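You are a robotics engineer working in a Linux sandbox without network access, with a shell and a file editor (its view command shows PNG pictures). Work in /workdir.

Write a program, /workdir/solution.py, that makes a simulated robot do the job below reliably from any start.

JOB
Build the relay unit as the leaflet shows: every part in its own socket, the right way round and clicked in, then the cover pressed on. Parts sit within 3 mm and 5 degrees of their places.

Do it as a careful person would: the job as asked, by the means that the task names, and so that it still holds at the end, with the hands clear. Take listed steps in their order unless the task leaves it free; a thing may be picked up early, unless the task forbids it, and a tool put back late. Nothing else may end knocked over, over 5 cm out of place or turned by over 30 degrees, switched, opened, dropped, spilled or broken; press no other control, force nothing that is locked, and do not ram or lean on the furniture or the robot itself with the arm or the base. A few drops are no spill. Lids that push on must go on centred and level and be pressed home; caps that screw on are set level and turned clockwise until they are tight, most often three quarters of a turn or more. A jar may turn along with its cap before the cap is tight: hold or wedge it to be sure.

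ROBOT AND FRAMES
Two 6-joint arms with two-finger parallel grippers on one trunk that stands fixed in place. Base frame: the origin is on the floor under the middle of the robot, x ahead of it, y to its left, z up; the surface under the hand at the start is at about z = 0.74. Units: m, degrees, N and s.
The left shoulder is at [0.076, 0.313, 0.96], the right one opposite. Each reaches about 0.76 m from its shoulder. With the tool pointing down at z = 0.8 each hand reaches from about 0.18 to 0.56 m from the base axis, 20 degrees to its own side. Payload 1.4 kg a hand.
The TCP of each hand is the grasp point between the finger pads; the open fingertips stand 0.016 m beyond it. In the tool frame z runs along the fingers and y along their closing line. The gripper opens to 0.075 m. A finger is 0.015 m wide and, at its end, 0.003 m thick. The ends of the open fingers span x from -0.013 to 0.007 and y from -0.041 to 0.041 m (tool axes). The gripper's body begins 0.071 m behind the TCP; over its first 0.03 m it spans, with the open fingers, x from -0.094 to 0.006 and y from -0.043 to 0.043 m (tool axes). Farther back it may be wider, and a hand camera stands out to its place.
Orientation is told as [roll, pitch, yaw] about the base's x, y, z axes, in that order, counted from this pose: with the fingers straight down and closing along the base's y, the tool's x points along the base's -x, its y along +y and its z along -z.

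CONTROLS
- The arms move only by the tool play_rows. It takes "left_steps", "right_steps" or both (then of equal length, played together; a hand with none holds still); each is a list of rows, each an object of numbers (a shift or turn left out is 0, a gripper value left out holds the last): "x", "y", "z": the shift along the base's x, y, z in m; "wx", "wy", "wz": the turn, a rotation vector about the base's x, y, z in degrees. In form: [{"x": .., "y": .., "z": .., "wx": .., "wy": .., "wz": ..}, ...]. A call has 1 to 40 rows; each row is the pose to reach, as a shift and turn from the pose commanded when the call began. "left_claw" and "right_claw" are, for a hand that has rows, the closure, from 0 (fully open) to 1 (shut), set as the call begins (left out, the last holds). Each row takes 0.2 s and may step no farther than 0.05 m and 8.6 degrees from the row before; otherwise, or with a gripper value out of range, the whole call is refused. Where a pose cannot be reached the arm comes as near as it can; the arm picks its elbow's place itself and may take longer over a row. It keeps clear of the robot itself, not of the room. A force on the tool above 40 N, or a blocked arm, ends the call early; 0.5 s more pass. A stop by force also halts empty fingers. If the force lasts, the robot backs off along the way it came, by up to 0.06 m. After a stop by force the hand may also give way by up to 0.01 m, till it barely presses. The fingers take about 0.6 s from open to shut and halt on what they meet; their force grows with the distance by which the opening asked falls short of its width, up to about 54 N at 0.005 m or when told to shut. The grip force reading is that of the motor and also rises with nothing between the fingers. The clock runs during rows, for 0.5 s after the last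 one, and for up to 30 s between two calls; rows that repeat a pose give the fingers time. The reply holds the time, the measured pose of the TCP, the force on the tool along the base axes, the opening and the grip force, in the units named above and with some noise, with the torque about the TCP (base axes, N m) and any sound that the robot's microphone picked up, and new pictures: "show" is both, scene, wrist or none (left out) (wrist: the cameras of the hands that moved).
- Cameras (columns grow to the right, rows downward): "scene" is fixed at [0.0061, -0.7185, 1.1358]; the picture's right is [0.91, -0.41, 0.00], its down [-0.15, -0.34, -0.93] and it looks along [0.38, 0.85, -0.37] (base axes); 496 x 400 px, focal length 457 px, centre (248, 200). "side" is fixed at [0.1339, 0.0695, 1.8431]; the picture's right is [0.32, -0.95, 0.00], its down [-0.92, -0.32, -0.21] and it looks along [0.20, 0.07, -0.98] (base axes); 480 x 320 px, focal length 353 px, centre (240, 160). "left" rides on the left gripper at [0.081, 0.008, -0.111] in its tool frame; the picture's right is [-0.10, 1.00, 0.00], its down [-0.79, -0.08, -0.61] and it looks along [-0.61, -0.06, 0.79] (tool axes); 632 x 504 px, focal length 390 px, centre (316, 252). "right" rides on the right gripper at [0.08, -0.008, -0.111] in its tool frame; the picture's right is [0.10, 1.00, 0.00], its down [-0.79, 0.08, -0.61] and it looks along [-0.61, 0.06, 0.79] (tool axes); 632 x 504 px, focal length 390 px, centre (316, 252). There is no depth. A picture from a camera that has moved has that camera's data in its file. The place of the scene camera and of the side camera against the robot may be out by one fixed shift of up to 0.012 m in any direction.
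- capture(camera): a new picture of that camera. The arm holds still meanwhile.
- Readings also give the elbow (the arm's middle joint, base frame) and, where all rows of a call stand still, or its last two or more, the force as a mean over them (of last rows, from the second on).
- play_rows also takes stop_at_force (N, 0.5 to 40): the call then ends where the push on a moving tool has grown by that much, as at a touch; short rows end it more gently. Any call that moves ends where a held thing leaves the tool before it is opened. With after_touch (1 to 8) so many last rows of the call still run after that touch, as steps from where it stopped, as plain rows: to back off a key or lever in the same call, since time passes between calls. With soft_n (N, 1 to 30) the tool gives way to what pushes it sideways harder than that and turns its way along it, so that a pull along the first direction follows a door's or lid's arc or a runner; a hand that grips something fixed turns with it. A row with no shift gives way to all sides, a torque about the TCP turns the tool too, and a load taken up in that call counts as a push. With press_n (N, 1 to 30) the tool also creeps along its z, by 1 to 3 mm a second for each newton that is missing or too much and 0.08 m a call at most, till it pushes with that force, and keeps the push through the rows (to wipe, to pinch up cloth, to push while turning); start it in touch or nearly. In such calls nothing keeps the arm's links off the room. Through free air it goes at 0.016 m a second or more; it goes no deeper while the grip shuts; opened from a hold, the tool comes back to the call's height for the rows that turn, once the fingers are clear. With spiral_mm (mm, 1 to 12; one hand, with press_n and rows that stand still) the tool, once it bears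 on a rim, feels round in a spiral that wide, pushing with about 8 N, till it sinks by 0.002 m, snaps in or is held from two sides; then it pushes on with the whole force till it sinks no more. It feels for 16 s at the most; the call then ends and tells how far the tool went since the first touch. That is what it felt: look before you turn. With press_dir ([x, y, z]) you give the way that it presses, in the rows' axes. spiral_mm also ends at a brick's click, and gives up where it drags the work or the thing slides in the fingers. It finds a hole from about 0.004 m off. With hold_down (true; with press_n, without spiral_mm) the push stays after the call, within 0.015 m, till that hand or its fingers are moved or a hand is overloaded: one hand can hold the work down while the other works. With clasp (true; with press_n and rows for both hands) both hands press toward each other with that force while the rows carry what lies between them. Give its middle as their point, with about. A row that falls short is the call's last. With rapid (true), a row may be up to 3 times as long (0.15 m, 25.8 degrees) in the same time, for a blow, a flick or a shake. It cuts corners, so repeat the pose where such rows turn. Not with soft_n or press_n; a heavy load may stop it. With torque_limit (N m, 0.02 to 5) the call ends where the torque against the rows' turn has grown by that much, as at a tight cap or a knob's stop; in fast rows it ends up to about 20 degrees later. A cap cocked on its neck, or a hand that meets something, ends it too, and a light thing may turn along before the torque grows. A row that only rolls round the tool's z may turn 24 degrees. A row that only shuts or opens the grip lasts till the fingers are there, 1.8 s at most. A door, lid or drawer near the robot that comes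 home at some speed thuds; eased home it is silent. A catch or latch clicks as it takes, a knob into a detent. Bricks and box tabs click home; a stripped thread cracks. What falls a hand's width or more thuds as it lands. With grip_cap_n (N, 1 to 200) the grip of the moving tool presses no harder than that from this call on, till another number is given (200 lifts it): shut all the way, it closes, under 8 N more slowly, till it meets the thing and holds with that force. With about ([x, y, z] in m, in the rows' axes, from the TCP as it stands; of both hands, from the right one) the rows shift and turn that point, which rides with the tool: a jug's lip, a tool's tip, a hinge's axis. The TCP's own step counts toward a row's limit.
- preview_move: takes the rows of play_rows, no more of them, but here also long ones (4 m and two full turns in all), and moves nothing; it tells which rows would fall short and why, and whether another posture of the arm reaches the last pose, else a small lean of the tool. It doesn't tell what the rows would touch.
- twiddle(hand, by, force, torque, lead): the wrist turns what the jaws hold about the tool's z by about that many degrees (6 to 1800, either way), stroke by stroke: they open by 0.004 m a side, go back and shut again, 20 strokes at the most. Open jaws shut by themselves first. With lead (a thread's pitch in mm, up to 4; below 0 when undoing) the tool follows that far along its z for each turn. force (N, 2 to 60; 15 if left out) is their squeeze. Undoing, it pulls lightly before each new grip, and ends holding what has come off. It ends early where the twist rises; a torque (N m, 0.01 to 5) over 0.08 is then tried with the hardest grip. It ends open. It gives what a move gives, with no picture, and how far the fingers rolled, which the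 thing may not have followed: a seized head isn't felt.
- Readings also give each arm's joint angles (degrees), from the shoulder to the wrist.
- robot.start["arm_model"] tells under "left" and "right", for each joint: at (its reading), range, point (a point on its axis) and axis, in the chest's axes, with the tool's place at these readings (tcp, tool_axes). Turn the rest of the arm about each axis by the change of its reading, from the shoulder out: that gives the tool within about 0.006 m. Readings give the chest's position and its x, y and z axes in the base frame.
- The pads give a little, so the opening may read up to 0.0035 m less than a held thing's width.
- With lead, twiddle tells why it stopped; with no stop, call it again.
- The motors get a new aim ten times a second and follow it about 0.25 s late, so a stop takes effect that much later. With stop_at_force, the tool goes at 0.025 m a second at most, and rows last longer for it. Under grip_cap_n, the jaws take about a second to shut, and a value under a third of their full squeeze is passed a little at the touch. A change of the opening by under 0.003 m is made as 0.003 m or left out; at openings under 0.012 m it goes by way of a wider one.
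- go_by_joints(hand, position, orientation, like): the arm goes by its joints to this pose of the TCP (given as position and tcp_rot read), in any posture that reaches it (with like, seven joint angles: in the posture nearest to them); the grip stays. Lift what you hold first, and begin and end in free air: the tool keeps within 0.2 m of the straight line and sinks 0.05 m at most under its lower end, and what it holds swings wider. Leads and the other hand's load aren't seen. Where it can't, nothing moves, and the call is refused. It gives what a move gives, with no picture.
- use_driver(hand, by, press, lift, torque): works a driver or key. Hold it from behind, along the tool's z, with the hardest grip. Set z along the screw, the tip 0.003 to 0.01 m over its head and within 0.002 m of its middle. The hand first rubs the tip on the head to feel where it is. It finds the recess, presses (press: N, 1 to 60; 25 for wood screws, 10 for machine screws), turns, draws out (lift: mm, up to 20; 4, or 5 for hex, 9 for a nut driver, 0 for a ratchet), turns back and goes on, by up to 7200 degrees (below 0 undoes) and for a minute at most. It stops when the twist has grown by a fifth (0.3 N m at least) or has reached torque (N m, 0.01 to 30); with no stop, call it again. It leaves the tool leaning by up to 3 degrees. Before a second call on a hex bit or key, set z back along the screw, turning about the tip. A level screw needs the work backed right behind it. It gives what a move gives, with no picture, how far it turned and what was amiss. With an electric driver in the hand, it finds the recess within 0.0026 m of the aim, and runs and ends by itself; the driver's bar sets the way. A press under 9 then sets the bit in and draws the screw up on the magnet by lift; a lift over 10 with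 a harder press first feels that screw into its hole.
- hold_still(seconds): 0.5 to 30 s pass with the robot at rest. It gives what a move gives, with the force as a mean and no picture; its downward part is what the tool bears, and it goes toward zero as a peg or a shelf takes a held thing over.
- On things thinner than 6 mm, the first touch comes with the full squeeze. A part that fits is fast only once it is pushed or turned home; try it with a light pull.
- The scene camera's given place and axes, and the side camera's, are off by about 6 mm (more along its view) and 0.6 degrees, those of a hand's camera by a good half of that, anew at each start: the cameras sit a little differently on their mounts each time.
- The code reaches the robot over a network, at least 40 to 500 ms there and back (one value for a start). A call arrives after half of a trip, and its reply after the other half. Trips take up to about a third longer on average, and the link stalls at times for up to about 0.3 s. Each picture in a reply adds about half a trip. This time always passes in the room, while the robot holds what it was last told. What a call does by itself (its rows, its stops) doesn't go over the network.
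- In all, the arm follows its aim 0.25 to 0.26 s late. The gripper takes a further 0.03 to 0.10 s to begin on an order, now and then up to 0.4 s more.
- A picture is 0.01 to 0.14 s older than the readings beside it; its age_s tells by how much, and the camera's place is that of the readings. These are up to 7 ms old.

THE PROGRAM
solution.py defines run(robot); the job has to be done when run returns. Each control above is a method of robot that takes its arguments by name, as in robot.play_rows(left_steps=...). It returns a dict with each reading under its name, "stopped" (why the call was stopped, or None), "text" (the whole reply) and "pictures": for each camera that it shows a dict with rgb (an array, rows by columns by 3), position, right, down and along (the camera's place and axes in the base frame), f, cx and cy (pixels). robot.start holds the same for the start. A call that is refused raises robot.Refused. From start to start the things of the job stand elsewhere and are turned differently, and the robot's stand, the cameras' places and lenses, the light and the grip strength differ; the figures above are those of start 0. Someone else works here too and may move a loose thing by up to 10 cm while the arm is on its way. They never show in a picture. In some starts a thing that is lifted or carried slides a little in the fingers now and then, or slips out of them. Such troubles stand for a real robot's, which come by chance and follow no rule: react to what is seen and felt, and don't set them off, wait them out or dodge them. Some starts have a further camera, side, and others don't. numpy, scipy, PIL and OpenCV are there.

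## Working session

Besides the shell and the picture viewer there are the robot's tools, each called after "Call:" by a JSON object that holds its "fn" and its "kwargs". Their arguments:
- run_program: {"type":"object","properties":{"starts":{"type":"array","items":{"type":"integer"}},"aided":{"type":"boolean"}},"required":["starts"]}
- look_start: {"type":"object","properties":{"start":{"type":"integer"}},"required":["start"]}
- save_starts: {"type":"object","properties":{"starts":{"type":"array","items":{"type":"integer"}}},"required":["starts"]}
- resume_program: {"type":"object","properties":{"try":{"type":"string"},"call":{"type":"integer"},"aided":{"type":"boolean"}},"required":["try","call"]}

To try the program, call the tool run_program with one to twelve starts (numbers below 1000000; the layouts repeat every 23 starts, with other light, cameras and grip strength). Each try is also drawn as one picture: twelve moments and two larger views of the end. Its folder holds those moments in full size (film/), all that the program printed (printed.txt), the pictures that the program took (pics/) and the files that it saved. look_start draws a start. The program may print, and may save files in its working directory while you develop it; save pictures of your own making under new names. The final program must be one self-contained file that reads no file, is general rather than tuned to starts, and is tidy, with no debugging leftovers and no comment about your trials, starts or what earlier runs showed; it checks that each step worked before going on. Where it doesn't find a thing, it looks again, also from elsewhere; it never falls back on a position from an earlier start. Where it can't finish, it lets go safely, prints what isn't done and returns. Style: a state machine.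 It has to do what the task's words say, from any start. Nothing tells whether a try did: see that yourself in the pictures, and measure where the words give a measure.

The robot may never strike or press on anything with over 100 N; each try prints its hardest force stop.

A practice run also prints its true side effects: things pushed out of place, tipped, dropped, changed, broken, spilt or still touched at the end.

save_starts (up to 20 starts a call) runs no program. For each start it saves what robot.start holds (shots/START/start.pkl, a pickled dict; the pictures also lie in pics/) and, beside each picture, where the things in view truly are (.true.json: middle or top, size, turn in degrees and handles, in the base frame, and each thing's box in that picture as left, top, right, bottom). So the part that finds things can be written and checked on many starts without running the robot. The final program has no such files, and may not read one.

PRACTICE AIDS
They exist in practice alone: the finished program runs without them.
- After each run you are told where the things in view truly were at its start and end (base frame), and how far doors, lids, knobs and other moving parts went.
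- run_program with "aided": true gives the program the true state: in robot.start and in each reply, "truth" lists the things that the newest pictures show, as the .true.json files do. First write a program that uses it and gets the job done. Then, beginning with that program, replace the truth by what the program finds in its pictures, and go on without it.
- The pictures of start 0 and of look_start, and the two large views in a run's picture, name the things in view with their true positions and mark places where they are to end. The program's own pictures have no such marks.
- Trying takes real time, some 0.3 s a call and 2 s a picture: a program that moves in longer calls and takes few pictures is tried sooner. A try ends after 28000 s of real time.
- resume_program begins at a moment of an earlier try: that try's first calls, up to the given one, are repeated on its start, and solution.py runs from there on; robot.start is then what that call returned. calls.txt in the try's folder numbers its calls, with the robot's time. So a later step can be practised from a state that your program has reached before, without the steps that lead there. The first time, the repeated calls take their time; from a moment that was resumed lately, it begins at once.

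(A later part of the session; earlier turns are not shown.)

```bash
cd /workdir; cat src/a_base.py src/b_shape.py src/c_models.py
```

```text
import copy
import functools
import itertools
import math

import cv2
import numpy as np
from numpy.lib.stride_tricks import sliding_window_view

cv2.setNumThreads(1)
TRACE = []  # dev
def trace(tag, view, shape, pose, *numbers):  # dev
    TRACE.append((tag, getattr(view, "number", 0), view.hand, shape, inverse(view.pose) @ pose, numbers))  # dev
def say(*words):  # dev
    print("   ", *(f"{word:.2f}" if isinstance(word, float) else word for word in words), flush=True)  # dev

# ----------------------------------------------------------------------------- frames (mm, degrees)

TABLE = 740.0
UP = np.array([0.0, 0.0, 1.0])
SIDE = {"left": 1, "right": -1}
OTHER = {"left": "right", "right": "left"}


def unit(v):
    v = np.asarray(v, float)
    return v / (np.linalg.norm(v, axis=-1, keepdims=True) + 1e-12)


def turn(vector):
    """Rotation matrix of a rotation vector in radians."""
    return cv2.Rodrigues(np.asarray(vector, float))[0]


def turn_of(rot):
    """Rotation vector, in radians, of a rotation matrix."""
    skew = 0.5 * np.array([rot[2, 1] - rot[1, 2], rot[0, 2] - rot[2, 0], rot[1, 0] - rot[0, 1]])
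    sine, cosine = np.linalg.norm(skew), 0.5 * (rot[0, 0] + rot[1, 1] + rot[2, 2] - 1)
    if cosine < -0.99:
        return cv2.Rodrigues(np.ascontiguousarray(rot[:3, :3]))[0].ravel()
    return skew * (math.atan2(sine, cosine) / sine if sine > 1e-9 else 1.0)


def frame(rot=None, at=None):
    pose = np.eye(4)
    if rot is not None:
        pose[:3, :3] = rot
    if at is not None:
        pose[:3, 3] = at
    return pose


def shift(x=0.0, y=0.0, z=0.0):
    return frame(None, (x, y, z))


def spin(axis, degrees):
    """Pose that turns about the x, y or z axis (0, 1, 2)."""
    c, s = math.cos(math.radians(degrees)), math.sin(math.radians(degrees))
    i, j = (axis + 1) % 3, (axis + 2) % 3
    pose = np.eye(4)
    pose[i, i], pose[i, j], pose[j, i], pose[j, j] = c, -s, s, c
    return pose


def inverse(pose):
    return frame(pose[:3, :3].T, -pose[:3, :3].T @ pose[:3, 3])


def carry(pose, points):
    return np.asarray(points, float) @ pose[:3, :3].T + pose[:3, 3]


def nudge(pose, step):
    """The pose after a small step (shift, turn in radians) along and about its own axes."""
    return pose @ frame(turn(step[3:]), step[:3])


def step_to(pose, goal):
    """The step that nudges pose to goal."""
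    rest = inverse(pose) @ goal
    return np.r_[rest[:3, 3], turn_of(rest)]


def apart(pose, goal):
    """Distance and angle between two poses."""
    step = step_to(pose, goal)
    return np.linalg.norm(step[:3]), math.degrees(np.linalg.norm(step[3:]))


def blend(pose, goal, share):
    return nudge(pose, step_to(pose, goal) * share)


def step_map(pose):
    """Matrix that turns a step of the frame A into the same motion as a step of A @ pose."""
    back, (x, y, z) = pose[:3, :3].T, pose[:3, 3]
    out = np.zeros((6, 6))
    out[:3, :3] = out[3:, 3:] = back
    out[:3, 3:] = -back @ np.array([[0, -z, y], [z, 0, -x], [-y, x, 0]])
    return out


def stiffness(mm, degrees):
    """Information matrix of a pose known to these standard deviations (numbers or triples)."""
    return np.diag(1 / np.r_[np.broadcast_to(mm, 3), np.radians(np.broadcast_to(degrees, 3))] ** 2)


def heading(pose):
    return math.degrees(math.atan2(pose[1, 0], pose[0, 0]))


def slant(pose):
    return math.degrees(math.acos(np.clip(pose[2, 2], -1, 1)))
from a_base import *

# ----------------------------------------------------------------------------- shapes


def rect(width, depth, x=0.0, y=0.0, cut=0.0):
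    """Outline of a rectangle; cut takes off its +x +y corner."""
    a, b = width / 2, depth / 2
    corner = [(a, b - cut), (a - cut, b)] if cut else [(a, b)]
    return np.array([(-a, -b), (a, -b)] + corner + [(-a, b)]) + (x, y)


def disc(radius, x=0.0, y=0.0, phase=0.5):
    angles = (np.arange(8) + phase) * math.pi / 4
    return np.c_[x + radius * np.cos(angles), y + radius * np.sin(angles)]


def grow(outline, by):
    """A convex outline with every side moved outward."""
    sides = unit(np.roll(outline, -1, 0) - outline)
    out = np.c_[sides[:, 1], -sides[:, 0]]
    before = np.roll(out, 1, 0)
    return outline + by * (out + before) / (1 + (out * before).sum(1, keepdims=True))


class Shape:
    """Flat convex faces with a paint each."""

    def __init__(self):
        self.polygons, self.paints = [], []

    def face(self, points, paint):
        points = np.asarray(points, float)
        self.polygons.append(points[np.minimum(np.arange(8), len(points) - 1)])
        self.paints.append(paint)

    def patch(self, outline, z, paint, place=np.eye(4)):
        """A printed mark: a face that lies just above the plane z."""
        self.face(carry(place, np.c_[outline, np.full(len(outline), z + 0.03)]), paint)

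    def loft(self, levels, paint, caps=True, place=np.eye(4)):
        """Join outlines, each given with its height, by side faces."""
        rings = [carry(place, np.c_[outline, np.full(len(outline), z)]) for outline, z in levels]
        for low, high in zip(rings, rings[1:]):
            for i in range(len(low)):
                self.face([low[i - 1], low[i], high[i], high[i - 1]], paint)
        if caps:
            self.face(rings[0][::-1], paint)
            self.face(rings[-1], paint)

    def prism(self, outline, low, high, paint, place=np.eye(4)):
        self.loft([(outline, low), (outline, high)], paint, place=place)

    def block(self, width, depth, low, high, bevel, paint):
        """A box with bevelled edges."""
        def ring(a, b, cut):
            half = np.array([(cut - a, -b), (a - cut, -b), (a, cut - b), (a, b - cut)])
            return np.r_[half, -half]

        inner, outer = ring(width / 2 - bevel, depth / 2 - bevel, 0.02), ring(width / 2, depth / 2, bevel)
        self.loft([(inner, low), (outer, low + bevel), (outer, high - bevel), (inner, high)], paint)

    def socket(self, bore, low, high, wall, lead, paint):
        """A wall round a hole whose mouth is widened by lead."""
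        outer = grow(bore, wall)
        self.loft([(outer, low), (outer, high), (grow(bore, lead), high), (bore, high - lead), (bore, low)],
                  paint, caps=False)

    def add(self, other, place=np.eye(4)):
        self.polygons += [carry(place, polygon) for polygon in other.polygons]
        self.paints += other.paints
        return self

    def done(self, shaded=True):
        """Get ready for drawing; without shaded, faces of one paint all look alike."""
        self.corners = np.array(self.polygons)
        after = np.roll(self.corners, -1, 1)
        self.normals = unit(np.cross(self.corners, after).sum(1))
        keys = [(paint, *np.round(normal * 4 * shaded).astype(int)) for paint, normal in zip(self.paints, self.normals)]
        names = list(dict.fromkeys(keys))
        self.group = np.array([names.index(key) for key in keys])
        self.group_paint = [name[0] for name in names]
        self.group_normal = self.normals[[keys.index(name) for name in names]]
        real = np.linalg.norm(after - self.corners, axis=2) > 1e-6
        self.edge_face = np.nonzero(real)[0]
        self.edge_from, self.edge_to = self.corners[real], after[real]
        middles = np.round((self.edge_from + self.edge_to) * 10).astype(int)
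        self.edge_name = np.unique(middles, axis=0, return_inverse=True)[1].ravel()
        self.points = np.unique(np.round(self.edge_from, 2), axis=0)
        self.low, self.high = self.points.min(0), self.points.max(0)
        self.middle = (self.low + self.high) / 2
        return self


class Solid:
    """A convex body for collision checks, given by the four corners of its foot and the four of its top."""

    SIDES = np.array([(0, 3, 2, 1), (4, 5, 6, 7), (0, 1, 5, 4), (1, 2, 6, 5), (2, 3, 7, 6), (3, 0, 4, 7)])

    def __init__(self, corners):
        self.corners = corners
        sides = corners[self.SIDES]
        self.normals = unit(np.cross(sides[:, 2] - sides[:, 0], sides[:, 3] - sides[:, 1]))
        self.offsets = (sides * self.normals[:, None]).sum(2).max(1)
        self.low, self.high = corners.min(0), corners.max(0)

    def at(self, pose):
        return Solid(carry(pose, self.corners))

    def distance(self, points):
        """A lower bound of the distance of points from the body; inside it is below 0."""
        return (self.normals @ points.T - self.offsets[:, None]).max(0)

    def skin(self, spacing):
        """Points on its surface."""
        counts = [math.ceil(max(np.linalg.norm(self.corners[a] - self.corners[b]) for a, b in pairs) / spacing) + 1
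                  for pairs in (((0, 1), (4, 5)), ((0, 3), (4, 7)), ((0, 4), (2, 6)))]
        grid = np.array(list(itertools.product(*(np.linspace(0, 1, count) for count in counts))))
        u, v, w = grid[((grid == 0) | (grid == 1)).any(1)].T
        ring = np.c_[(1 - u) * (1 - v), u * (1 - v), u * v, (1 - u) * v]
        return np.c_[ring * (1 - w)[:, None], ring * w[:, None]] @ self.corners


def taper(foot, low, top, high):
    return Solid(np.r_[np.c_[foot, np.full(4, low)], np.c_[top, np.full(4, high)]])


def box(width, depth, low, high, x=0.0, y=0.0):
    return taper(rect(width, depth, x, y), low, rect(width, depth, x, y), high)


def fence(outer, inner, low, high):
    """Four walls between two rectangles, each given by its width and depth."""
    (a, b), (c, d) = outer, inner
    return ([box((a - c) / 2, b, low, high, side * (a + c) / 4) for side in (-1, 1)]
            + [box(a, (b - d) / 2, low, high, 0, side * (b + d) / 4) for side in (-1, 1)])


def clearance(points, slack, solids, far=15.0):
    """For each set of points: how far the nearest, less its slack, stays from the solids (far at the most)."""
    count, size = points.shape[:2]
    flat, slack = points.reshape(-1, 3), np.broadcast_to(slack, (count, size)).ravel()
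    least = np.full(count, far)
    lows, highs = np.ascontiguousarray(flat.T - (slack + far)), np.ascontiguousarray(flat.T + (slack + far))
    low, high = lows.min(1, initial=1e9), highs.max(1, initial=-1e9)
    for solid in solids:
        if (solid.low < high).all() and (solid.high > low).all():
            near = np.nonzero((lows[0] < solid.high[0]) & (highs[0] > solid.low[0]) & (lows[2] < solid.high[2]))[0]
            near = near[(lows[1, near] < solid.high[1]) & (highs[1, near] > solid.low[1])]
            np.minimum.at(least, near // size, solid.distance(flat[near]) - slack[near])
    return least
from b_shape import *

# ----------------------------------------------------------------------------- the things of the job

PAINT = {
    "black": (45, 45, 48), "finger": (62, 62, 64), "floor": (130, 130, 138), "post": (135, 135, 143),
    "wall": (92, 92, 102), "frame": (62, 62, 68), "plate": (185, 185, 185), "screw": (105, 105, 108),
    "key": (205, 190, 70), "tray": (80, 80, 95), "pocket": (70, 70, 82), "pcb": (55, 125, 75), "navy": (65, 80, 160),
    "white": (225, 225, 228), "metal": (175, 180, 185), "fin": (190, 192, 195), "shade": (75, 78, 82),
    "green": (75, 175, 100), "blue": (65, 125, 210), "orange": (215, 130, 55), "red": (205, 60, 60),
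    "yellow": (215, 195, 65), "gold": (205, 185, 120), "paper": (225, 225, 222),
}
COLUMNS = (-72.0, -41.0, 41.0, 72.0)
FUSE_COLOURS = ("red", "yellow", "blue", "green")
RELAY_COLOURS = ("orange", "blue", "blue", "orange")
RESTING = [np.eye(4), spin(0, 180), spin(0, 90), spin(1, 90), spin(0, -90), spin(1, -90)]

# Cross-sections of a finger from its tip back: z, front x, back x, inner y, outer y (tool frame, y from the pad).
FINGER = np.array([
    (16.0, 6.5, -3.8, 0.0, 0.6), (14.5, 7.5, -5.5, 0.0, 1.7), (7.9, 7.9, -11.5, 0.0, 2.7), (-2.1, 7.9, -19.9, 0.0, 4.5),
    (-12.1, 7.9, -27.5, 0.0, 6.1), (-24.1, 8.2, -38.5, 1.0, 10.7), (-36.1, 8.2, -49.5, 1.4, 15.8),
    (-48.1, 8.2, -66.8, 1.8, 20.9), (-56.1, 9.0, -85.8, 2.2, 22.7), (-62.1, 8.4, -91.7, 1.5, 22.8)])
OPEN = 75.0


@functools.lru_cache(maxsize=64)
def fingers_shape(opening):
    shape = Shape()
    for side in (-1, 1):
        shape.loft([(rect(front - back, outer - inner, (front + back) / 2, side * (opening + inner + outer) / 2), z)
                    for z, front, back, inner, outer in FINGER[::-1]], "finger")
    return shape.done(shaded=False)


def palm_shape():
    shape = Shape()
    shape.prism(rect(102, 130, -41), -93, -59, "finger")
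    return shape.done(shaded=False)


def nest_shape():
    """The housing in its nest; the origin is under its middle, and its key is at +x +y."""
    shape, plate = Shape(), rect(239.8, 169.9)
    shape.loft([(grow(plate, -1.9), 0), (plate, 1.9), (plate, 8.1), (grow(plate, -1.9), 10)], "plate")
    for x, y in itertools.product((-112.1, 112.1), (-77.1, 77.1)):
        shape.prism(disc(4.2, x, y), 10, 11.2, "screw")
    frame_out, gap, wall, bore = rect(208.8, 138.7), rect(196.6, 126.5), rect(192.0, 122.1), rect(184.5, 114.5)
    shape.loft([(frame_out, 10), (frame_out, 18.9), (gap, 18.9), (gap, 10)], "frame", caps=False)
    shape.patch(gap, 10, "black")
    shape.loft([(wall, 10), (wall, 30), (grow(bore, 1.9), 30), (bore, 27.7), (bore, 14.4)], "wall", caps=False)
    shape.patch(bore, 14.4, "floor")
    for x, y in itertools.product((-70, 0, 70), (-44, 44)):
        shape.prism(disc(5.1, x, y), 14.4, 21.1, "post")
    foot, top = (np.array([(x, y - cut), (x, y), (x - cut, y)]) for x, y, cut in ((92.2, 57.2, 13.9), (92.7, 57.7, 11.6)))
    shape.loft([(foot, 14.4), (foot, 27.2), (top, 30.05)], "key")
    return shape.done()


def board_shape():
    """The board; the origin is in the middle of the sheet's top face, and its cut corner is at +x +y."""
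    shape = Shape()
    shape.prism(rect(184, 114, cut=14.7), -1.9, 0, "pcb")
    black = [(rect(29.4, 5.4, 0, 32), 6.2, 1.8, 0.6), (rect(17.4, 5.4, -4, 46), 6.2, 1.8, 0.6)]
    for x, colour in zip(COLUMNS, FUSE_COLOURS):
        black += [(rect(14.2, 30, x, 0, 3.9), 8.1, 1.6, 0.5), (rect(15.5, 2.4, x, 39), 7.1, 2.0, 0.8)]
        shape.patch(rect(18.4, 4.8, x, 30.2), 0, colour)
        shape.socket(rect(16.1, 9, x, -41, 2.8), 0, 7.05, 2.0, 1.0, "green")
    for bore, high, wall, lead in black:
        shape.socket(bore, 0, high, wall, lead, "black")
        shape.patch(bore, 0, "frame")
    shape.block(27.9, 23.9, -1.3, 23.9, 1.3, "navy")
    shape.patch(rect(18.4, 14.4), 23.9, "white")
    for x in (-11.5, 11.5):
        shape.socket(disc(2.4, x, -41), 0, 5.3, 2.4, 0.7, "white")
        shape.patch(disc(2.4, x, -41), 0, "metal")
    shape.prism(rect(10, 11.8, 0, -41), 0, 5, "black")
    return shape.done()


def tray_shape(width, pockets=(), ribs=()):
    shape = Shape()
    shape.block(width, 130.4, 0, 8, 1.7, "tray")
    for bore in pockets:
        shape.socket(bore, 8, 11.5, 2, 0.5, "pocket")
    for x in ribs:
        shape.prism(rect(10, 110, x), 8, 16, "pocket")
    return shape.done()


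def cover_shape():
    """The two dark grip strips, which are all that shows clearly of the cover; the origin is under its middle."""
    shape = Shape()
    shape.prism(rect(100, 0.5, 0, -22.6), 35.8, 44.3, "frame")
    shape.prism(rect(100, 0.5, 0, 22.6), 35.8, 44.3, "finger")
    return shape.done(shaded=False)


# A small part has its origin under the middle of its plug, and the board's axes when it is in its socket.
def relay_shape(colour):
    shape = Shape()
    shape.prism(rect(12.35, 28.35, cut=3.6), 0, 8.3, "black")
    shape.block(13, 29, 7.3, 30.4, 1.0, colour)
    shape.prism(rect(8.75, 6.85, 0, -9), 30.4, 31.75, "white")
    shape.patch(rect(4.8, 8.8, 0, 3), 30.4, "black")
    for side, y in itertools.product((-1, 1), (-8.95, 1.0, 7.95)):
        shape.patch(rect(6.3, 3.4, -side * 3.55, y), 6.18, "metal", spin(1, 90 * side))
    return shape.done()


def fuse_shape(colour):
    shape = Shape()
    shape.prism(rect(17.9, 3.9), 6.6, 17.2, colour)
    shape.prism(rect(19, 4.5), 17.2, 19, colour)
    for x in (-4.72, 4.72):
        shape.prism(rect(5.25, 0.4, x), 0, 6.6, "metal")
    return shape.done()


def block_shape():
    shape = Shape()
    shape.prism(rect(15.25, 8.15, 0, 1.05, 2.5), 0, 6.4, "green")
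    shape.block(16, 14, 6.4, 19, 0.55, "green")
    for x in (-5.1, 0, 5.1):
        shape.patch(disc(2.25, x, 2.65), 19, "metal")
        shape.patch(disc(0.9, x, 2.65), 19.03, "black")
        shape.patch(rect(4.4, 3.5, x, -4.55), 19, "white")
        shape.patch(rect(3.85, 5.2, x, 11.5), 7, "black", spin(0, 90))
    return shape.done()


def sink_shape():
    shape = Shape()
    shape.prism(rect(32, 20), 4.2, 7.2, "fin")
    for x in (-11.65, 11.65):
        shape.prism(disc(2.25, x), 0, 4.2, "fin")
    for i in range(-4, 5):
        shape.prism(rect(1.55, 20, 3.84 * i), 7.2, 20.1, "fin")
        shape.paints[-6] = "shade" if i > -4 else "fin"
        if i < 4:
            shape.paints[-4] = "shade"
            shape.patch(rect(2.3, 20, 3.84 * i + 1.92), 7.2, "shade")
    return shape.done()


def radio_shape():
    shape = Shape()
    shape.prism(rect(27.8, 3.9, 0, -7), 0, 5, "black")
    shape.prism(rect(15.85, 3.9, -4, 7), 0, 5, "black")
    shape.prism(rect(36, 22), 5, 6.9, "red")
    shape.prism(rect(24.5, 19.3, -3.8), 6.9, 14.4, "metal")
    for y in range(-8, 9, 4):
        shape.patch(rect(6.3, 1.7, 13.55, y), 6.9, "gold")
    return shape.done()


class Kind:
    """A sort of thing: what it looks like and the room it takes.

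    grips are the (axis, box) pairs across which it can be held, stands the numbers in RESTING of the ways in which it
    can be set down, and depth is how far it goes into its seat.
    """

    def __init__(self, name, shape, solids, grips=(), colour=None, stands=(0,), depth=0.0, symmetric=False):
        self.name, self.shape, self.solids, self.grips, self.colour = name, shape, solids, grips, colour
        self.stands, self.depth = stands, depth
        self.twins = [np.eye(4), spin(2, 180)][:1 + symmetric]
        self.radius = np.linalg.norm(shape.high - shape.low) / 2
        self.small = self.radius < 30
        self.skin = np.concatenate([solid.skin(6 if self.small else 14) for solid in solids])


def tray_kind(name, width, pockets=(), ribs=()):
    solids = [box(width, 130.4, 0, 8)] + [box(10, 110, 8, 16, x) for x in ribs]
    solids += [box(*np.ptp(bore, axis=0) + 4, 8, 11.5, *(bore.min(0) + bore.max(0)) / 2) for bore in pockets]
    return Kind(name, tray_shape(width, pockets, ribs), solids)


def relay_kind(colour):
    whole, body = box(13, 29, 0, 31.5), box(13, 29, 7.3, 30.4)
    return Kind(colour + " relay", relay_shape(colour), [whole], [(0, body), (1, body)], colour, (0, 2, 3, 4, 5), 8.1)


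def fuse_kind(colour):
    body = box(19, 4.5, 6.6, 19)
    return Kind(colour + " fuse", fuse_shape(colour), [body, box(14.7, 0.8, 0, 6.6)], [(0, body), (1, body)], colour,
                (2, 4), 7.1, True)


def block_kind():
    body = box(16, 14, 6.4, 19)
    return Kind("terminal block", block_shape(), [body, box(15.25, 8.15, 0, 6.4, 0, 1.05)], [(0, body), (1, body)], "green",
                range(6), 7.05)


def sink_kind():
    body = box(32, 20, 4, 20)
    return Kind("heat sink", sink_shape(), [body, box(27.2, 4.2, 0, 4)], [(0, body), (1, body)], "fin", range(1, 6), 5.3, True)


def radio_kind():
    can, sheet, pins = box(24.5, 19.3, 6.9, 14.4, -3.8), box(36, 22, 5, 6.9), box(27.8, 17.9, 0, 5)
    grips = [(0, can), (1, can), (0, sheet), (1, sheet), (1, box(15.85, 17.9, 0, 5, -4))]
    return Kind("radio module", radio_shape(), [can, sheet, pins], grips, "red", (0, 1), 6.2)


def board_kind():
    handle = box(27.9, 23.9, 0, 23.9)
    solids = [box(184, 114, -1.9, 0), handle, box(33, 12, 0, 5.3, 0, -41), box(33, 23, 0, 6.2, 0, 39)]
    for x in COLUMNS:
        solids += [box(17.4, 33.2, 0, 8.1, x), box(19.5, 6.4, 0, 7.1, x, 39), box(20.1, 13, 0, 7.1, x, -41)]
    return Kind("board", board_shape(), solids, [(0, handle), (1, handle)], depth=9.0)


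PALM = palm_shape()
NEST = Kind("nest", nest_shape(), [box(239.8, 169.9, 0, 10), box(208.8, 138.7, 10, 19)]
            + fence((192, 122.1), (184.5, 114.5), 19, 30))
TRAY_COLUMNS = (-72, -24, 24, 72)
LEFT_TRAY = tray_kind("left tray", 210.4, [rect(14.2, 30, x, -28, 3.9) for x in TRAY_COLUMNS] + [
    rect(29.4, 5.4, -45, 29), rect(17.4, 5.4, -49, 43), disc(2.4, 33.5, 36), disc(2.4, 56.5, 36)])
RIGHT_TRAY = tray_kind("right tray", 210.4, [rect(15.5, 2.4, x, -31) for x in TRAY_COLUMNS]
                       + [rect(16.1, 9, x, 30, 2.8) for x in TRAY_COLUMNS])
REST = tray_kind("rest", 200.4, ribs=(-62, 62))
RELAYS = {colour: relay_kind(colour) for colour in ("orange", "blue")}
FUSES = {colour: fuse_kind(colour) for colour in FUSE_COLOURS}
BLOCK, SINK, RADIO, BOARD = block_kind(), sink_kind(), radio_kind(), board_kind()
COVER = Kind("cover", cover_shape(), [box(198, 128, 0, 28), box(191, 45.6, 28, 46)], [(1, box(100, 45.6, 30, 46))],
             depth=8.0, symmetric=True)
SMALL_KINDS = [*RELAYS.values(), *FUSES.values(), BLOCK, SINK, RADIO]


def leaflet_kind():
    foot, top = rect(424, 200, 0, 100), rect(424, 47, 0, 176.5)
    shape = Shape()
    shape.loft([(foot, 0), (top, 272)], "paper")
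    return Kind("leaflet", shape.done(), [taper(foot, 0, top, 272)])


LEAFLET = leaflet_kind()
```

```bash
cd /workdir; cat src/d_fit.py src/e_arm.py
```

```text
from c_models import *

# ----------------------------------------------------------------------------- pictures and pose fitting


class View:
    """A picture with its camera's pose, and the things that stand in the way as (shape, pose) in the camera's frame."""

    def __init__(self, picture, pose):
        self.rgb = picture["rgb"]
        self.smooth = cv2.GaussianBlur(self.rgb.astype(np.float32), (0, 0), 0.6)
        self.focal = picture["f"]
        self.centre = np.array([picture["cx"], picture["cy"]]) - 0.5
        self.size = np.array(self.rgb.shape[1::-1])
        self.pose = pose
        self.blockers = []
        self.gain = np.ones(3)
        self.smaller = {}

    def shrunk(self, times):
        """The same view with so many times fewer rows and columns."""
        if times == 1:
            return self
        if times not in self.smaller:
            width, height = self.size // times
            rgb = cv2.resize(self.rgb[:height * times, :width * times], (width, height), interpolation=cv2.INTER_AREA)
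            cx, cy = (self.centre + 0.5) / times
            self.smaller[times] = View({"rgb": rgb, "f": self.focal / times, "cx": cx, "cy": cy}, None)
        small = self.smaller[times]
        small.pose, small.blockers, small.gain = self.pose, self.blockers, self.gain
        return small

    def flatten(self, local):
        return local[..., :2] / np.maximum(local[..., 2:], 1.0) * self.focal + self.centre

    def project(self, points):
        return self.flatten(carry(inverse(self.pose), points))

    def rays(self, pixels):
        flat = (np.asarray(pixels, float) - self.centre) / self.focal
        return np.concatenate([flat, np.ones(flat.shape[:-1] + (1,))], -1) @ self.pose[:3, :3].T

    def ground(self, pixels, height):
        """Where the rays of these pixels meet a level plane."""
        rays = self.rays(pixels)
        return self.pose[:3, 3] + rays * (height - self.pose[2, 3]) / np.minimum(rays[..., 2:], -1e-3)

    def free(self):
        """Mask of the pixels that no blocker covers."""
        small = self.shrunk(4)
        mask = cv2.erode((small.draw(self.blockers, (0, 0, *small.size), 1) < 0).astype(np.uint8), None)
        return cv2.resize(mask, self.size.tolist(), interpolation=cv2.INTER_NEAREST)

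    def window(self, shape, local, margin):
        """Left, top, right and bottom of the part of the picture round a shape, or None."""
        points = carry(local, shape.points)
        pixels = self.flatten(points[points[:, 2] > 20])
        if len(pixels) == 0:
            return None
        low = np.maximum(np.floor(pixels.min(0) - margin), 0).astype(int)
        high = np.minimum(np.ceil(pixels.max(0) + margin), self.size).astype(int)
        return (*low, *high) if (high - low > 8).all() else None

    def draw(self, things, window, fine):
        """Number of the nearest face at each of fine x fine points a pixel (-1: none), for (shape, pose) pairs."""
        left, top, right, bottom = window
        width, height = (right - left) * fine, (bottom - top) * fine
        faces, nearness = np.full((height, width), -1, np.int16), np.zeros((height, width), np.float32)
        columns, rows = np.arange(width, dtype=np.float32), np.arange(height, dtype=np.float32)
        middle, focal = (self.centre - (left, top) + 0.5) * fine - 0.5, self.focal * fine
        first = 0
        for shape, local in things:
            corners, normals = carry(local, shape.corners), shape.normals @ local[:3, :3].T
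            offsets = (corners[:, 0] * normals).sum(1)
            flat = corners[..., :2] / np.maximum(corners[..., 2:], 1.0) * focal + middle
            low = np.maximum(np.ceil(flat.min(1)), 0).astype(int)
            high = np.minimum(np.floor(flat.max(1)) + 1, (width, height)).astype(int)
            shown = np.nonzero((offsets < -1e-6) & (corners[..., 2].min(1) > 10) & (high > low).all(1))[0]
            flat, planes = flat[shown], normals[shown] / offsets[shown, None] / (focal, focal, 1)
            planes[:, 2] -= planes[:, :2] @ middle
            sides = np.roll(flat, -1, 1) - flat
            slopes = sides[..., 0] / np.where(np.abs(sides[..., 1]) < 1e-6, 1, sides[..., 1])
            starts = flat[..., 0] - slopes * flat[..., 1]
            lefts = np.where(sides[..., 1] > 1e-6, starts, -1e12)
            rights = np.where(sides[..., 1] < -1e-6, starts, 1e12)
            for k, (i, (x0, y0), (x1, y1), (a, b, c)) in enumerate(
                    zip(shown.tolist(), low[shown].tolist(), high[shown].tolist(), planes.tolist())):
                x, y = columns[x0:x1], rows[y0:y1, None]
                run = y * slopes[k]
                near = a * x + (b * y + c)
                seen = (x >= (run + lefts[k]).max(1, keepdims=True).astype(np.float32))
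                seen &= x <= (run + rights[k]).min(1, keepdims=True).astype(np.float32)
                seen &= near > nearness[y0:y1, x0:x1]
                np.copyto(nearness[y0:y1, x0:x1], near, where=seen)
                np.copyto(faces[y0:y1, x0:x1], first + i, where=seen)
            first += len(shape.corners)
        return faces


def sample(image, x, y):
    return cv2.remap(image, x.astype(np.float32), y.astype(np.float32), cv2.INTER_LINEAR,
                     borderMode=cv2.BORDER_REPLICATE)


class Sketch:
    """A shape drawn into a view, and how well the picture's edges match its edges at each small offset."""

    HALF = 4
    TAPER = np.exp(-0.5 * (np.arange(-HALF, HALF + 1) / 3.0) ** 2).astype(np.float32)
    NOISE = 150.0
    FLOOR = 0.04

    def __init__(self, view, shape, pose, reach, learn, extras=()):
        self.view, self.shape, self.count = view, shape, 0
        back = inverse(view.pose)
        self.local = back @ pose
        self.window = view.window(shape, self.local, reach + 6)
        if self.window is None:
            return
        left, top, right, bottom = self.window
        self.fine = 3 if (right - left) * (bottom - top) < 30000 else 2 if reach < 5 else 1
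        self.things = [(shape, self.local)] + [(other, back @ place) for other, place in extras] + view.blockers
        self.faces = view.draw(self.things, self.window, self.fine)
        self.real = view.smooth[top:bottom, left:right]
        self.colour_in(learn)
        self.find_edges(reach)
        if self.count:
            self.match(reach)

    def colour_in(self, learn):
        """Colour each group of faces: by its paint or, with learn, as the picture shows it."""
        firsts = np.cumsum([0] + [len(shape.group_paint) for shape, _ in self.things])
        total, self.own = firsts[-1], firsts[1]
        self.group = np.concatenate([shape.group + first for (shape, _), first in zip(self.things, firsts)] + [[total]])
        self.paints = np.array([PAINT[paint] for shape, _ in self.things for paint in shape.group_paint], float)
        rise = np.concatenate([shape.group_normal @ (self.view.pose @ local)[2, :3] for shape, local in self.things])
        palette = self.paints * self.view.gain * (0.66 + 0.34 * np.clip(rise, -0.3, 1))[:, None]
        self.labels = labels = self.group[self.faces[self.fine // 2::self.fine, self.fine // 2::self.fine]].astype(np.int16)
        self.pure = cv2.erode(labels, None) == cv2.dilate(labels, None)
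        if learn:
            weights, flat = np.where(self.pure, 1.0, 0.05).ravel(), labels.ravel()
            sums = np.stack([np.bincount(flat, weights * self.real[..., c].ravel(), total + 1) for c in range(3)], 1)
            palette = (sums[:-1] + 0.1 * palette) / (np.bincount(flat, weights, total + 1)[:-1, None] + 0.1)
        self.palette = palette
        table = np.zeros((total + 1, 4), np.uint8)
        table[:-1] = np.c_[np.clip(palette, 0, 255), np.full(total, 255)]
        drawn = table[self.group].view(np.uint32)[:, 0][self.faces].view(np.uint8).reshape(*self.faces.shape, 4)
        drawn = cv2.resize(drawn, self.real.shape[1::-1], interpolation=cv2.INTER_AREA)
        self.drawn = cv2.GaussianBlur(drawn.astype(np.float32), (0, 0), 0.8)

    def find_edges(self, reach):
        """Pick points along the shape's visible edges."""
        shape, view = self.shape, self.view
        start, end = carry(self.local, shape.edge_from), carry(self.local, shape.edge_to)
        facing = ((shape.normals[shape.edge_face] @ self.local[:3, :3].T) * start).sum(1) < 0
        along = view.flatten(end) - view.flatten(start)
        lengths = np.linalg.norm(along, axis=1) * (facing & (start[:, 2] > 10) & (end[:, 2] > 10))
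        self.spacing = float(np.clip(lengths.sum() / 2500, 2.5, 9))
        counts = np.clip((lengths / self.spacing).astype(int), lengths > 3, 150)
        edge = np.repeat(np.arange(len(counts)), counts)
        index = np.arange(len(edge)) - np.repeat(np.cumsum(counts) - counts, counts)
        share = ((index + 1) / (counts[edge] + 1))[:, None]
        pixels = view.flatten(start[edge] + share * (end - start)[edge])
        normals = unit(along[edge])[:, ::-1] * (-1, 1)
        keep = ((pixels > 4) & (pixels < view.size - 5)).all(1)

        def face_at(offset):
            x, y = ((pixels + offset * normals - self.window[:2] + 0.5) * self.fine).astype(int).T
            return self.faces[np.clip(y, 0, self.faces.shape[0] - 1), np.clip(x, 0, self.faces.shape[1] - 1)]

        gap = 0.15 + 0.7 / self.fine
        inner, outer = face_at(-gap), face_at(gap)
        keep &= (inner == shape.edge_face[edge]) & (self.group[inner] != self.group[outer])
        blocker = len(self.group) - 1 - sum(len(other.corners) for other, _ in view.blockers)
        keep &= face_at(-2.5) < blocker
        kept = np.nonzero(keep)[0]
        twins = shape.edge_name[edge] * 400 + np.where(
            (shape.edge_to - shape.edge_from)[edge] @ (1, 0.37, 0.11) > 0, index, counts[edge] - 1 - index)
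        kept = kept[np.unique(twins[kept], return_index=True)[1]]
        self.edge, self.share, self.count = edge[kept], share[kept], len(kept)
        self.pixels, self.normals = pixels[kept], normals[kept]
        self.points = shape.edge_from[self.edge] + self.share * (shape.edge_to - shape.edge_from)[self.edge]

    def match(self, reach):
        """Compare the drawn and the real colour steps across each edge point, at offsets of half a pixel."""
        half, wide = self.HALF, int(2 * reach)
        self.offsets = np.arange(-wide, wide + 1) * 0.5

        def across(image, origin, steps, lateral):
            spots = (self.pixels - origin + lateral * self.normals[:, ::-1] * (1, -1))[:, None]
            spots = spots + self.normals[:, None] * (np.arange(-steps, steps + 1) * 0.5)[:, None]
            return sample(image, spots[..., 0], spots[..., 1])

        real = sum(across(self.view.smooth, 0, wide + half + 1, side) for side in (-0.7, 0.7)) / 2
        drawn = across(self.drawn, self.window[:2], half + 1, 0)
        open_ends = 255.1 - drawn[:, [0, -1], 3]
        lean = (open_ends[:, 1] / open_ends.sum(1))[:, None, None]
        ground = (1 - lean) * real[:, :2 * wide + 1] + lean * real[:, -2 * wide - 1:]
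        real_step, drawn_step = real[:, 2:] - real[:, :-2], drawn[:, 2:] - drawn[:, :-2]
        colour, cover = drawn_step[..., :3], drawn_step[..., 3] / 255
        windows = sliding_window_view(real_step, 2 * half + 1, axis=1)
        common = np.einsum("ndct,ntc->nd", windows, colour * self.TAPER[:, None])
        common -= (np.einsum("ndct,nt->ndc", windows, cover * self.TAPER) * ground).sum(2)
        real_power = sliding_window_view((real_step ** 2).sum(2), 2 * half + 1, axis=1) @ self.TAPER
        drawn_power = ((colour ** 2).sum(2) @ self.TAPER)[:, None] + (cover ** 2 @ self.TAPER)[:, None] * (ground ** 2).sum(2)
        drawn_power -= 2 * np.einsum("ndc,nc->nd", ground, np.einsum("ntc,nt->nc", colour, cover * self.TAPER))
        drawn_power = np.maximum(drawn_power, 0)
        balance = (4 * real_power * drawn_power / ((real_power + drawn_power) ** 2 + 1)) ** 0.15
        agreement = balance * common / np.sqrt((real_power + self.NOISE) * (drawn_power + self.NOISE))
        self.likeness = np.exp(6 * (agreement - 1))
        self.strength = drawn_power[:, wide] / (drawn_power[:, wide] + 4 * self.NOISE)

    def slopes(self, pose):
        """Offsets of the edge points at another pose, and their derivatives by a step of that pose."""
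        local = inverse(self.view.pose) @ pose
        points = carry(local, self.points)
        offsets = ((self.view.flatten(points) - self.pixels) * self.normals).sum(1)
        pull = np.c_[self.normals, -(self.normals * points[:, :2]).sum(1) / points[:, 2]]
        pull = (pull * self.view.focal / points[:, 2:]) @ local[:3, :3]
        return offsets, np.c_[pull, np.cross(self.points, pull)]

    def pulls(self, offsets, spread):
        """For each edge point: how far off the matching edge lies, and how surely there is one."""
        gaps = self.offsets - offsets[:, None]
        near = np.exp(-0.5 * (gaps / spread) ** 2)
        weights = self.likeness * near
        mass = weights.sum(1) + 1e-12
        return (weights * gaps).sum(1) / mass, mass / (mass + self.FLOOR * 5 * spread)


class Fit:
    """A fitted pose; info is its information matrix, quality the share of the expected edges that was found."""

    def __init__(self, pose, info, quality, sketches):
        self.pose, self.info, self.quality, self.sketches = pose, info, quality, sketches
        self.count = sum(sketch.count for sketch in sketches)


def fit_pose(shape, pose, views, reaches=(6, 3, 2), prior=None, trust=None, extras=(), blind=1):
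    """Pose at which the shape's edges lie on the views' edges.

    Each reach is one pass that looks so many pixels across the edges; the first blind passes use the paints' own
    colours. prior is the pose expected beforehand, trust its information matrix.
    """
    prior = pose if prior is None else prior
    trust = stiffness(30, 20) if trust is None else trust
    info, quality, sketches = np.zeros((6, 6)), 0.0, []
    for number, reach in enumerate(reaches):
        times = math.ceil(reach / 6)
        reach /= times
        sketches = [Sketch(view.shrunk(times), shape, pose, reach, number >= blind, extras) for view in views]
        sketches = [sketch for sketch in sketches if sketch.count >= 8]
        if not sketches:
            return Fit(pose, np.zeros((6, 6)), 0.0, [])
        for spread in np.geomspace(reach * 0.6, max(0.6, reach * 0.15), 9):
            info, push, found, wanted = np.zeros((6, 6)), np.zeros(6), 0.0, 1e-9
            for sketch in sketches:
                offsets, slopes = sketch.slopes(pose)
                gaps, sure = sketch.pulls(offsets, spread)
                weights = sure ** 2 / (0.3 + spread ** 2)
                info += (slopes.T * weights) @ slopes
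                push += slopes.T @ (weights * gaps) * (1 + 0.25 / spread ** 2)
                found += sure @ sketch.strength
                wanted += sketch.strength.sum()
            pose = nudge(pose, np.linalg.solve(info + trust, push + trust @ step_to(pose, prior)))
            quality = found / wanted
    return Fit(pose, info, quality, sketches)
from d_fit import *

# ----------------------------------------------------------------------------- the arms

LOW_LIMIT = np.array([-148.0, -88.0, 2.0, -88.0, -88.0, -118.0])
HIGH_LIMIT = np.array([148.0, 118.0, 175.0, 88.0, 88.0, 118.0])
JOINT_AXES = ((2, 1), (1, 1), (1, 1), (1, 1), (0, -1), (2, 1))
JOINT_PLACES = ((60, 300, 960), (20, 0, 0), (0, 0, 264), (-60, 0, 245), (0, 0, 74), (0, 0, 0))
TOOL_PLACE = np.array([44.0, 0.0, 166.3])
LINK_MASSES = ((1, (0, 0, 132), 1.2), (2, (-50, 0, 125), 1.0), (3, (0, 0, 60), 0.45), (4, (0, 0, 10), 0.4),
               (5, (0, 0, 70), 0.7))
JOINT_STIFFNESS = np.array([80.0, 80.0, 80.0, 10.0, 10.0, 10.0])
STEP_UNITS = np.r_[np.ones(3), np.full(3, math.pi / 180)]


def shoulder(hand):
    return np.array(JOINT_PLACES[0], float) * (1, SIDE[hand], 1)


def spins(axis, degrees):
    """spin for an array of angles."""
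    c, s = np.cos(np.radians(degrees)), np.sin(np.radians(degrees))
    i, j = (axis + 1) % 3, (axis + 2) % 3
    poses = np.tile(np.eye(4), np.shape(degrees) + (1, 1))
    poses[..., i, i], poses[..., i, j], poses[..., j, i], poses[..., j, j] = c, -s, s, c
    return poses


def links(hand, joints):
    """Poses of the six links and of the tool, for one set of joint angles or an array of them."""
    poses, pose = [], np.eye(4)
    for number, ((axis, sign), place) in enumerate(zip(JOINT_AXES, JOINT_PLACES)):
        pose = pose @ shift(*(place if number else shoulder(hand))) @ spins(axis, sign * joints[..., number])
        poses.append(pose)
    return poses + [pose @ shift(*TOOL_PLACE)]


def joints_for(hand, poses):
    """Joint angles for tool poses; the elbow's angle is 0 where they are out of reach."""
    rot = poses[..., :3, :3]
    wrist = poses[..., :3, 3] - rot @ TOOL_PLACE - shoulder(hand)
    pan = np.degrees(np.arctan2(wrist[..., 1], wrist[..., 0]))
    local = spins(2, -pan)[..., :3, :3] @ rot
    sway = np.degrees(np.arcsin(np.clip(local[..., 1, 2], -1, 1)))
    pitch = (np.degrees(np.arctan2(local[..., 0, 2], local[..., 2, 2])) + 45) % 360 - 45
    rest = (spins(0, sway) @ spins(1, -pitch))[..., :3, :3] @ local
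    roll = np.degrees(np.arctan2(rest[..., 1, 0], rest[..., 0, 0]))
    out = np.hypot(wrist[..., 0], wrist[..., 1]) - 20 - 74 * np.sin(np.radians(pitch))
    up = wrist[..., 2] - 74 * np.cos(np.radians(pitch))
    upper, fore = 264.0, math.hypot(60, 245)
    cosine = (out ** 2 + up ** 2 - upper ** 2 - fore ** 2) / (2 * upper * fore)
    bend = np.arccos(np.clip(cosine, -1, 1))
    lift = np.degrees(np.arctan2(out, up) - np.arctan2(fore * np.sin(bend), upper + fore * np.cos(bend)))
    elbow = np.degrees(bend + math.atan2(60, 245))
    return np.stack([pan, lift, np.where(cosine < 1, elbow, 0), pitch - lift - elbow, sway, roll], -1)


def jacobian(chain):
    """Step of the tool for one degree of each joint."""
    axes = np.array([sign * link[:3, axis] for link, (axis, sign) in zip(chain, JOINT_AXES)])
    levers = chain[-1][:3, 3] - np.array([link[:3, 3] for link in chain[:6]])
    rot = chain[-1][:3, :3]
    return np.c_[np.cross(axes, levers) @ rot, axes @ rot].T * (math.pi / 180)


def gravity_torques(chain):
    """Torque of the links' weight about each joint, in N m."""
    axes = np.array([sign * link[:3, axis] for link, (axis, sign) in zip(chain, JOINT_AXES)])
    points = np.array([link[:3, 3] for link in chain[:6]])
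    torques = np.zeros(6)
    for number, place, mass in LINK_MASSES:
        levers = carry(chain[number], place) - points[:number + 1]
        torques[:number + 1] += (levers[:, 0] * axes[:number + 1, 1] - levers[:, 1] * axes[:number + 1, 0]) * mass * 0.00981
    return torques


class Calibration:
    """How the tools' true poses differ from their readings, learnt from sightings of things that stand still.

    Each arm has an offset and a give under gravity in every joint, and small errors at its foot and at its tool.
    """

    SPREAD = np.r_[1.5, 1.0, 1.0, 2.5, 2.0, 3.0, 0.01, 0.1, 0.3, 0.5, 0.6, 0.1,
                   2.0, 2.0, 1.5, 0.4, 0.5, 0.2, 1.0, 0.5, 1.5, 0.3, 0.3, 0.3]
    USUAL_GIVE = np.array([0.0, 0.03, 0.1, 0.45, 0.5, 0.0])
    USUAL_LEAN = np.array([0.0, 0.0, 0.0, 0.0, -0.8, 0.0])
    ON_TABLE = np.array([30.0, 30.0, 1.0, 0.1, 0.1, 10.0])
    NOISE = np.linalg.inv(stiffness(0.5, 0.12))

    def __init__(self):
        self.errors = {hand: np.zeros(24) for hand in SIDE}
        self.marks, self.guesses, self.sightings = {}, {}, []

    def joint_errors(self, hand, torques):
        return self.errors[hand][:6] + (self.USUAL_GIVE + self.errors[hand][6:12]) * torques

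    def foot_error(self, hand):
        foot = shift(*shoulder(hand))
        return nudge(foot, (self.USUAL_LEAN + self.errors[hand][12:18]) * STEP_UNITS) @ inverse(foot)

    def true_pose(self, hand, joints):
        tool = links(hand, joints + self.joint_errors(hand, gravity_torques(links(hand, joints))))[-1]
        return nudge(self.foot_error(hand) @ tool, self.errors[hand][18:] * STEP_UNITS)

    def reading_for(self, hand, pose):
        """The reading at which the tool truly has this pose."""
        plain = inverse(self.foot_error(hand)) @ nudge(pose, -self.errors[hand][18:] * STEP_UNITS)
        joints = joints_for(hand, plain)
        if joints[2] == 0:
            return plain
        return links(hand, joints - self.joint_errors(hand, gravity_torques(links(hand, joints))))[-1]

    def slopes(self, hand, joints):
        """Step of the true tool by each of the arm's errors."""
        chain = links(hand, joints)
        moves = jacobian(chain)
        foot = step_map(shift(*-shoulder(hand)) @ chain[-1]) * STEP_UNITS
        return np.c_[moves, moves * gravity_torques(chain), foot, np.diag(STEP_UNITS)]

    def add_mark(self, name, pose):
        """Name a thing that stands level on the table."""
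        self.marks[name] = self.guesses[name] = shift(pose[0, 3], pose[1, 3], TABLE) @ spin(2, heading(pose))

    def sight(self, name, view, fit):
        """Note where a view showed a mark."""
        weight = np.linalg.inv(4 * np.linalg.inv(fit.info + stiffness(50, 30)) + self.NOISE)
        self.sightings.append((name, view.hand, view.joints, inverse(view.tool) @ fit.pose, weight,
                               self.slopes(view.hand, view.joints)))

    def has_seen(self, name, view):
        return any(name == sighting[0] and view.joints is sighting[2] for sighting in self.sightings)

    def solve(self, rounds=3):
        hands, names = list(SIDE), list(self.marks)
        spread = np.concatenate([self.SPREAD] * 2 + [self.ON_TABLE * STEP_UNITS] * len(names))
        for number in range(rounds):
            now = np.concatenate([self.errors[hand] for hand in hands]
                                 + [step_to(self.guesses[name], self.marks[name]) for name in names])
            normal, push = np.diag(1 / spread ** 2), -now / spread ** 2
            for name, hand, joints, seen, weight, slopes in self.sightings:
                miss = step_to(self.marks[name], self.true_pose(hand, joints) @ seen)
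                rows, first, mark = np.zeros((6, len(now))), 24 * hands.index(hand), 48 + 6 * names.index(name)
                rows[:, first:first + 24], rows[:, mark:mark + 6] = step_map(seen) @ slopes, -np.eye(6)
                weight = weight / (1 + (miss @ weight @ miss) / 30 * (number > 0))
                normal += rows.T @ weight @ rows
                push -= rows.T @ weight @ miss
            change = np.linalg.solve(normal, push)
            for i, hand in enumerate(hands):
                self.errors[hand] = self.errors[hand] + change[24 * i:24 * i + 24]
            for i, name in enumerate(names):
                self.marks[name] = nudge(self.marks[name], change[48 + 6 * i:54 + 6 * i])
```

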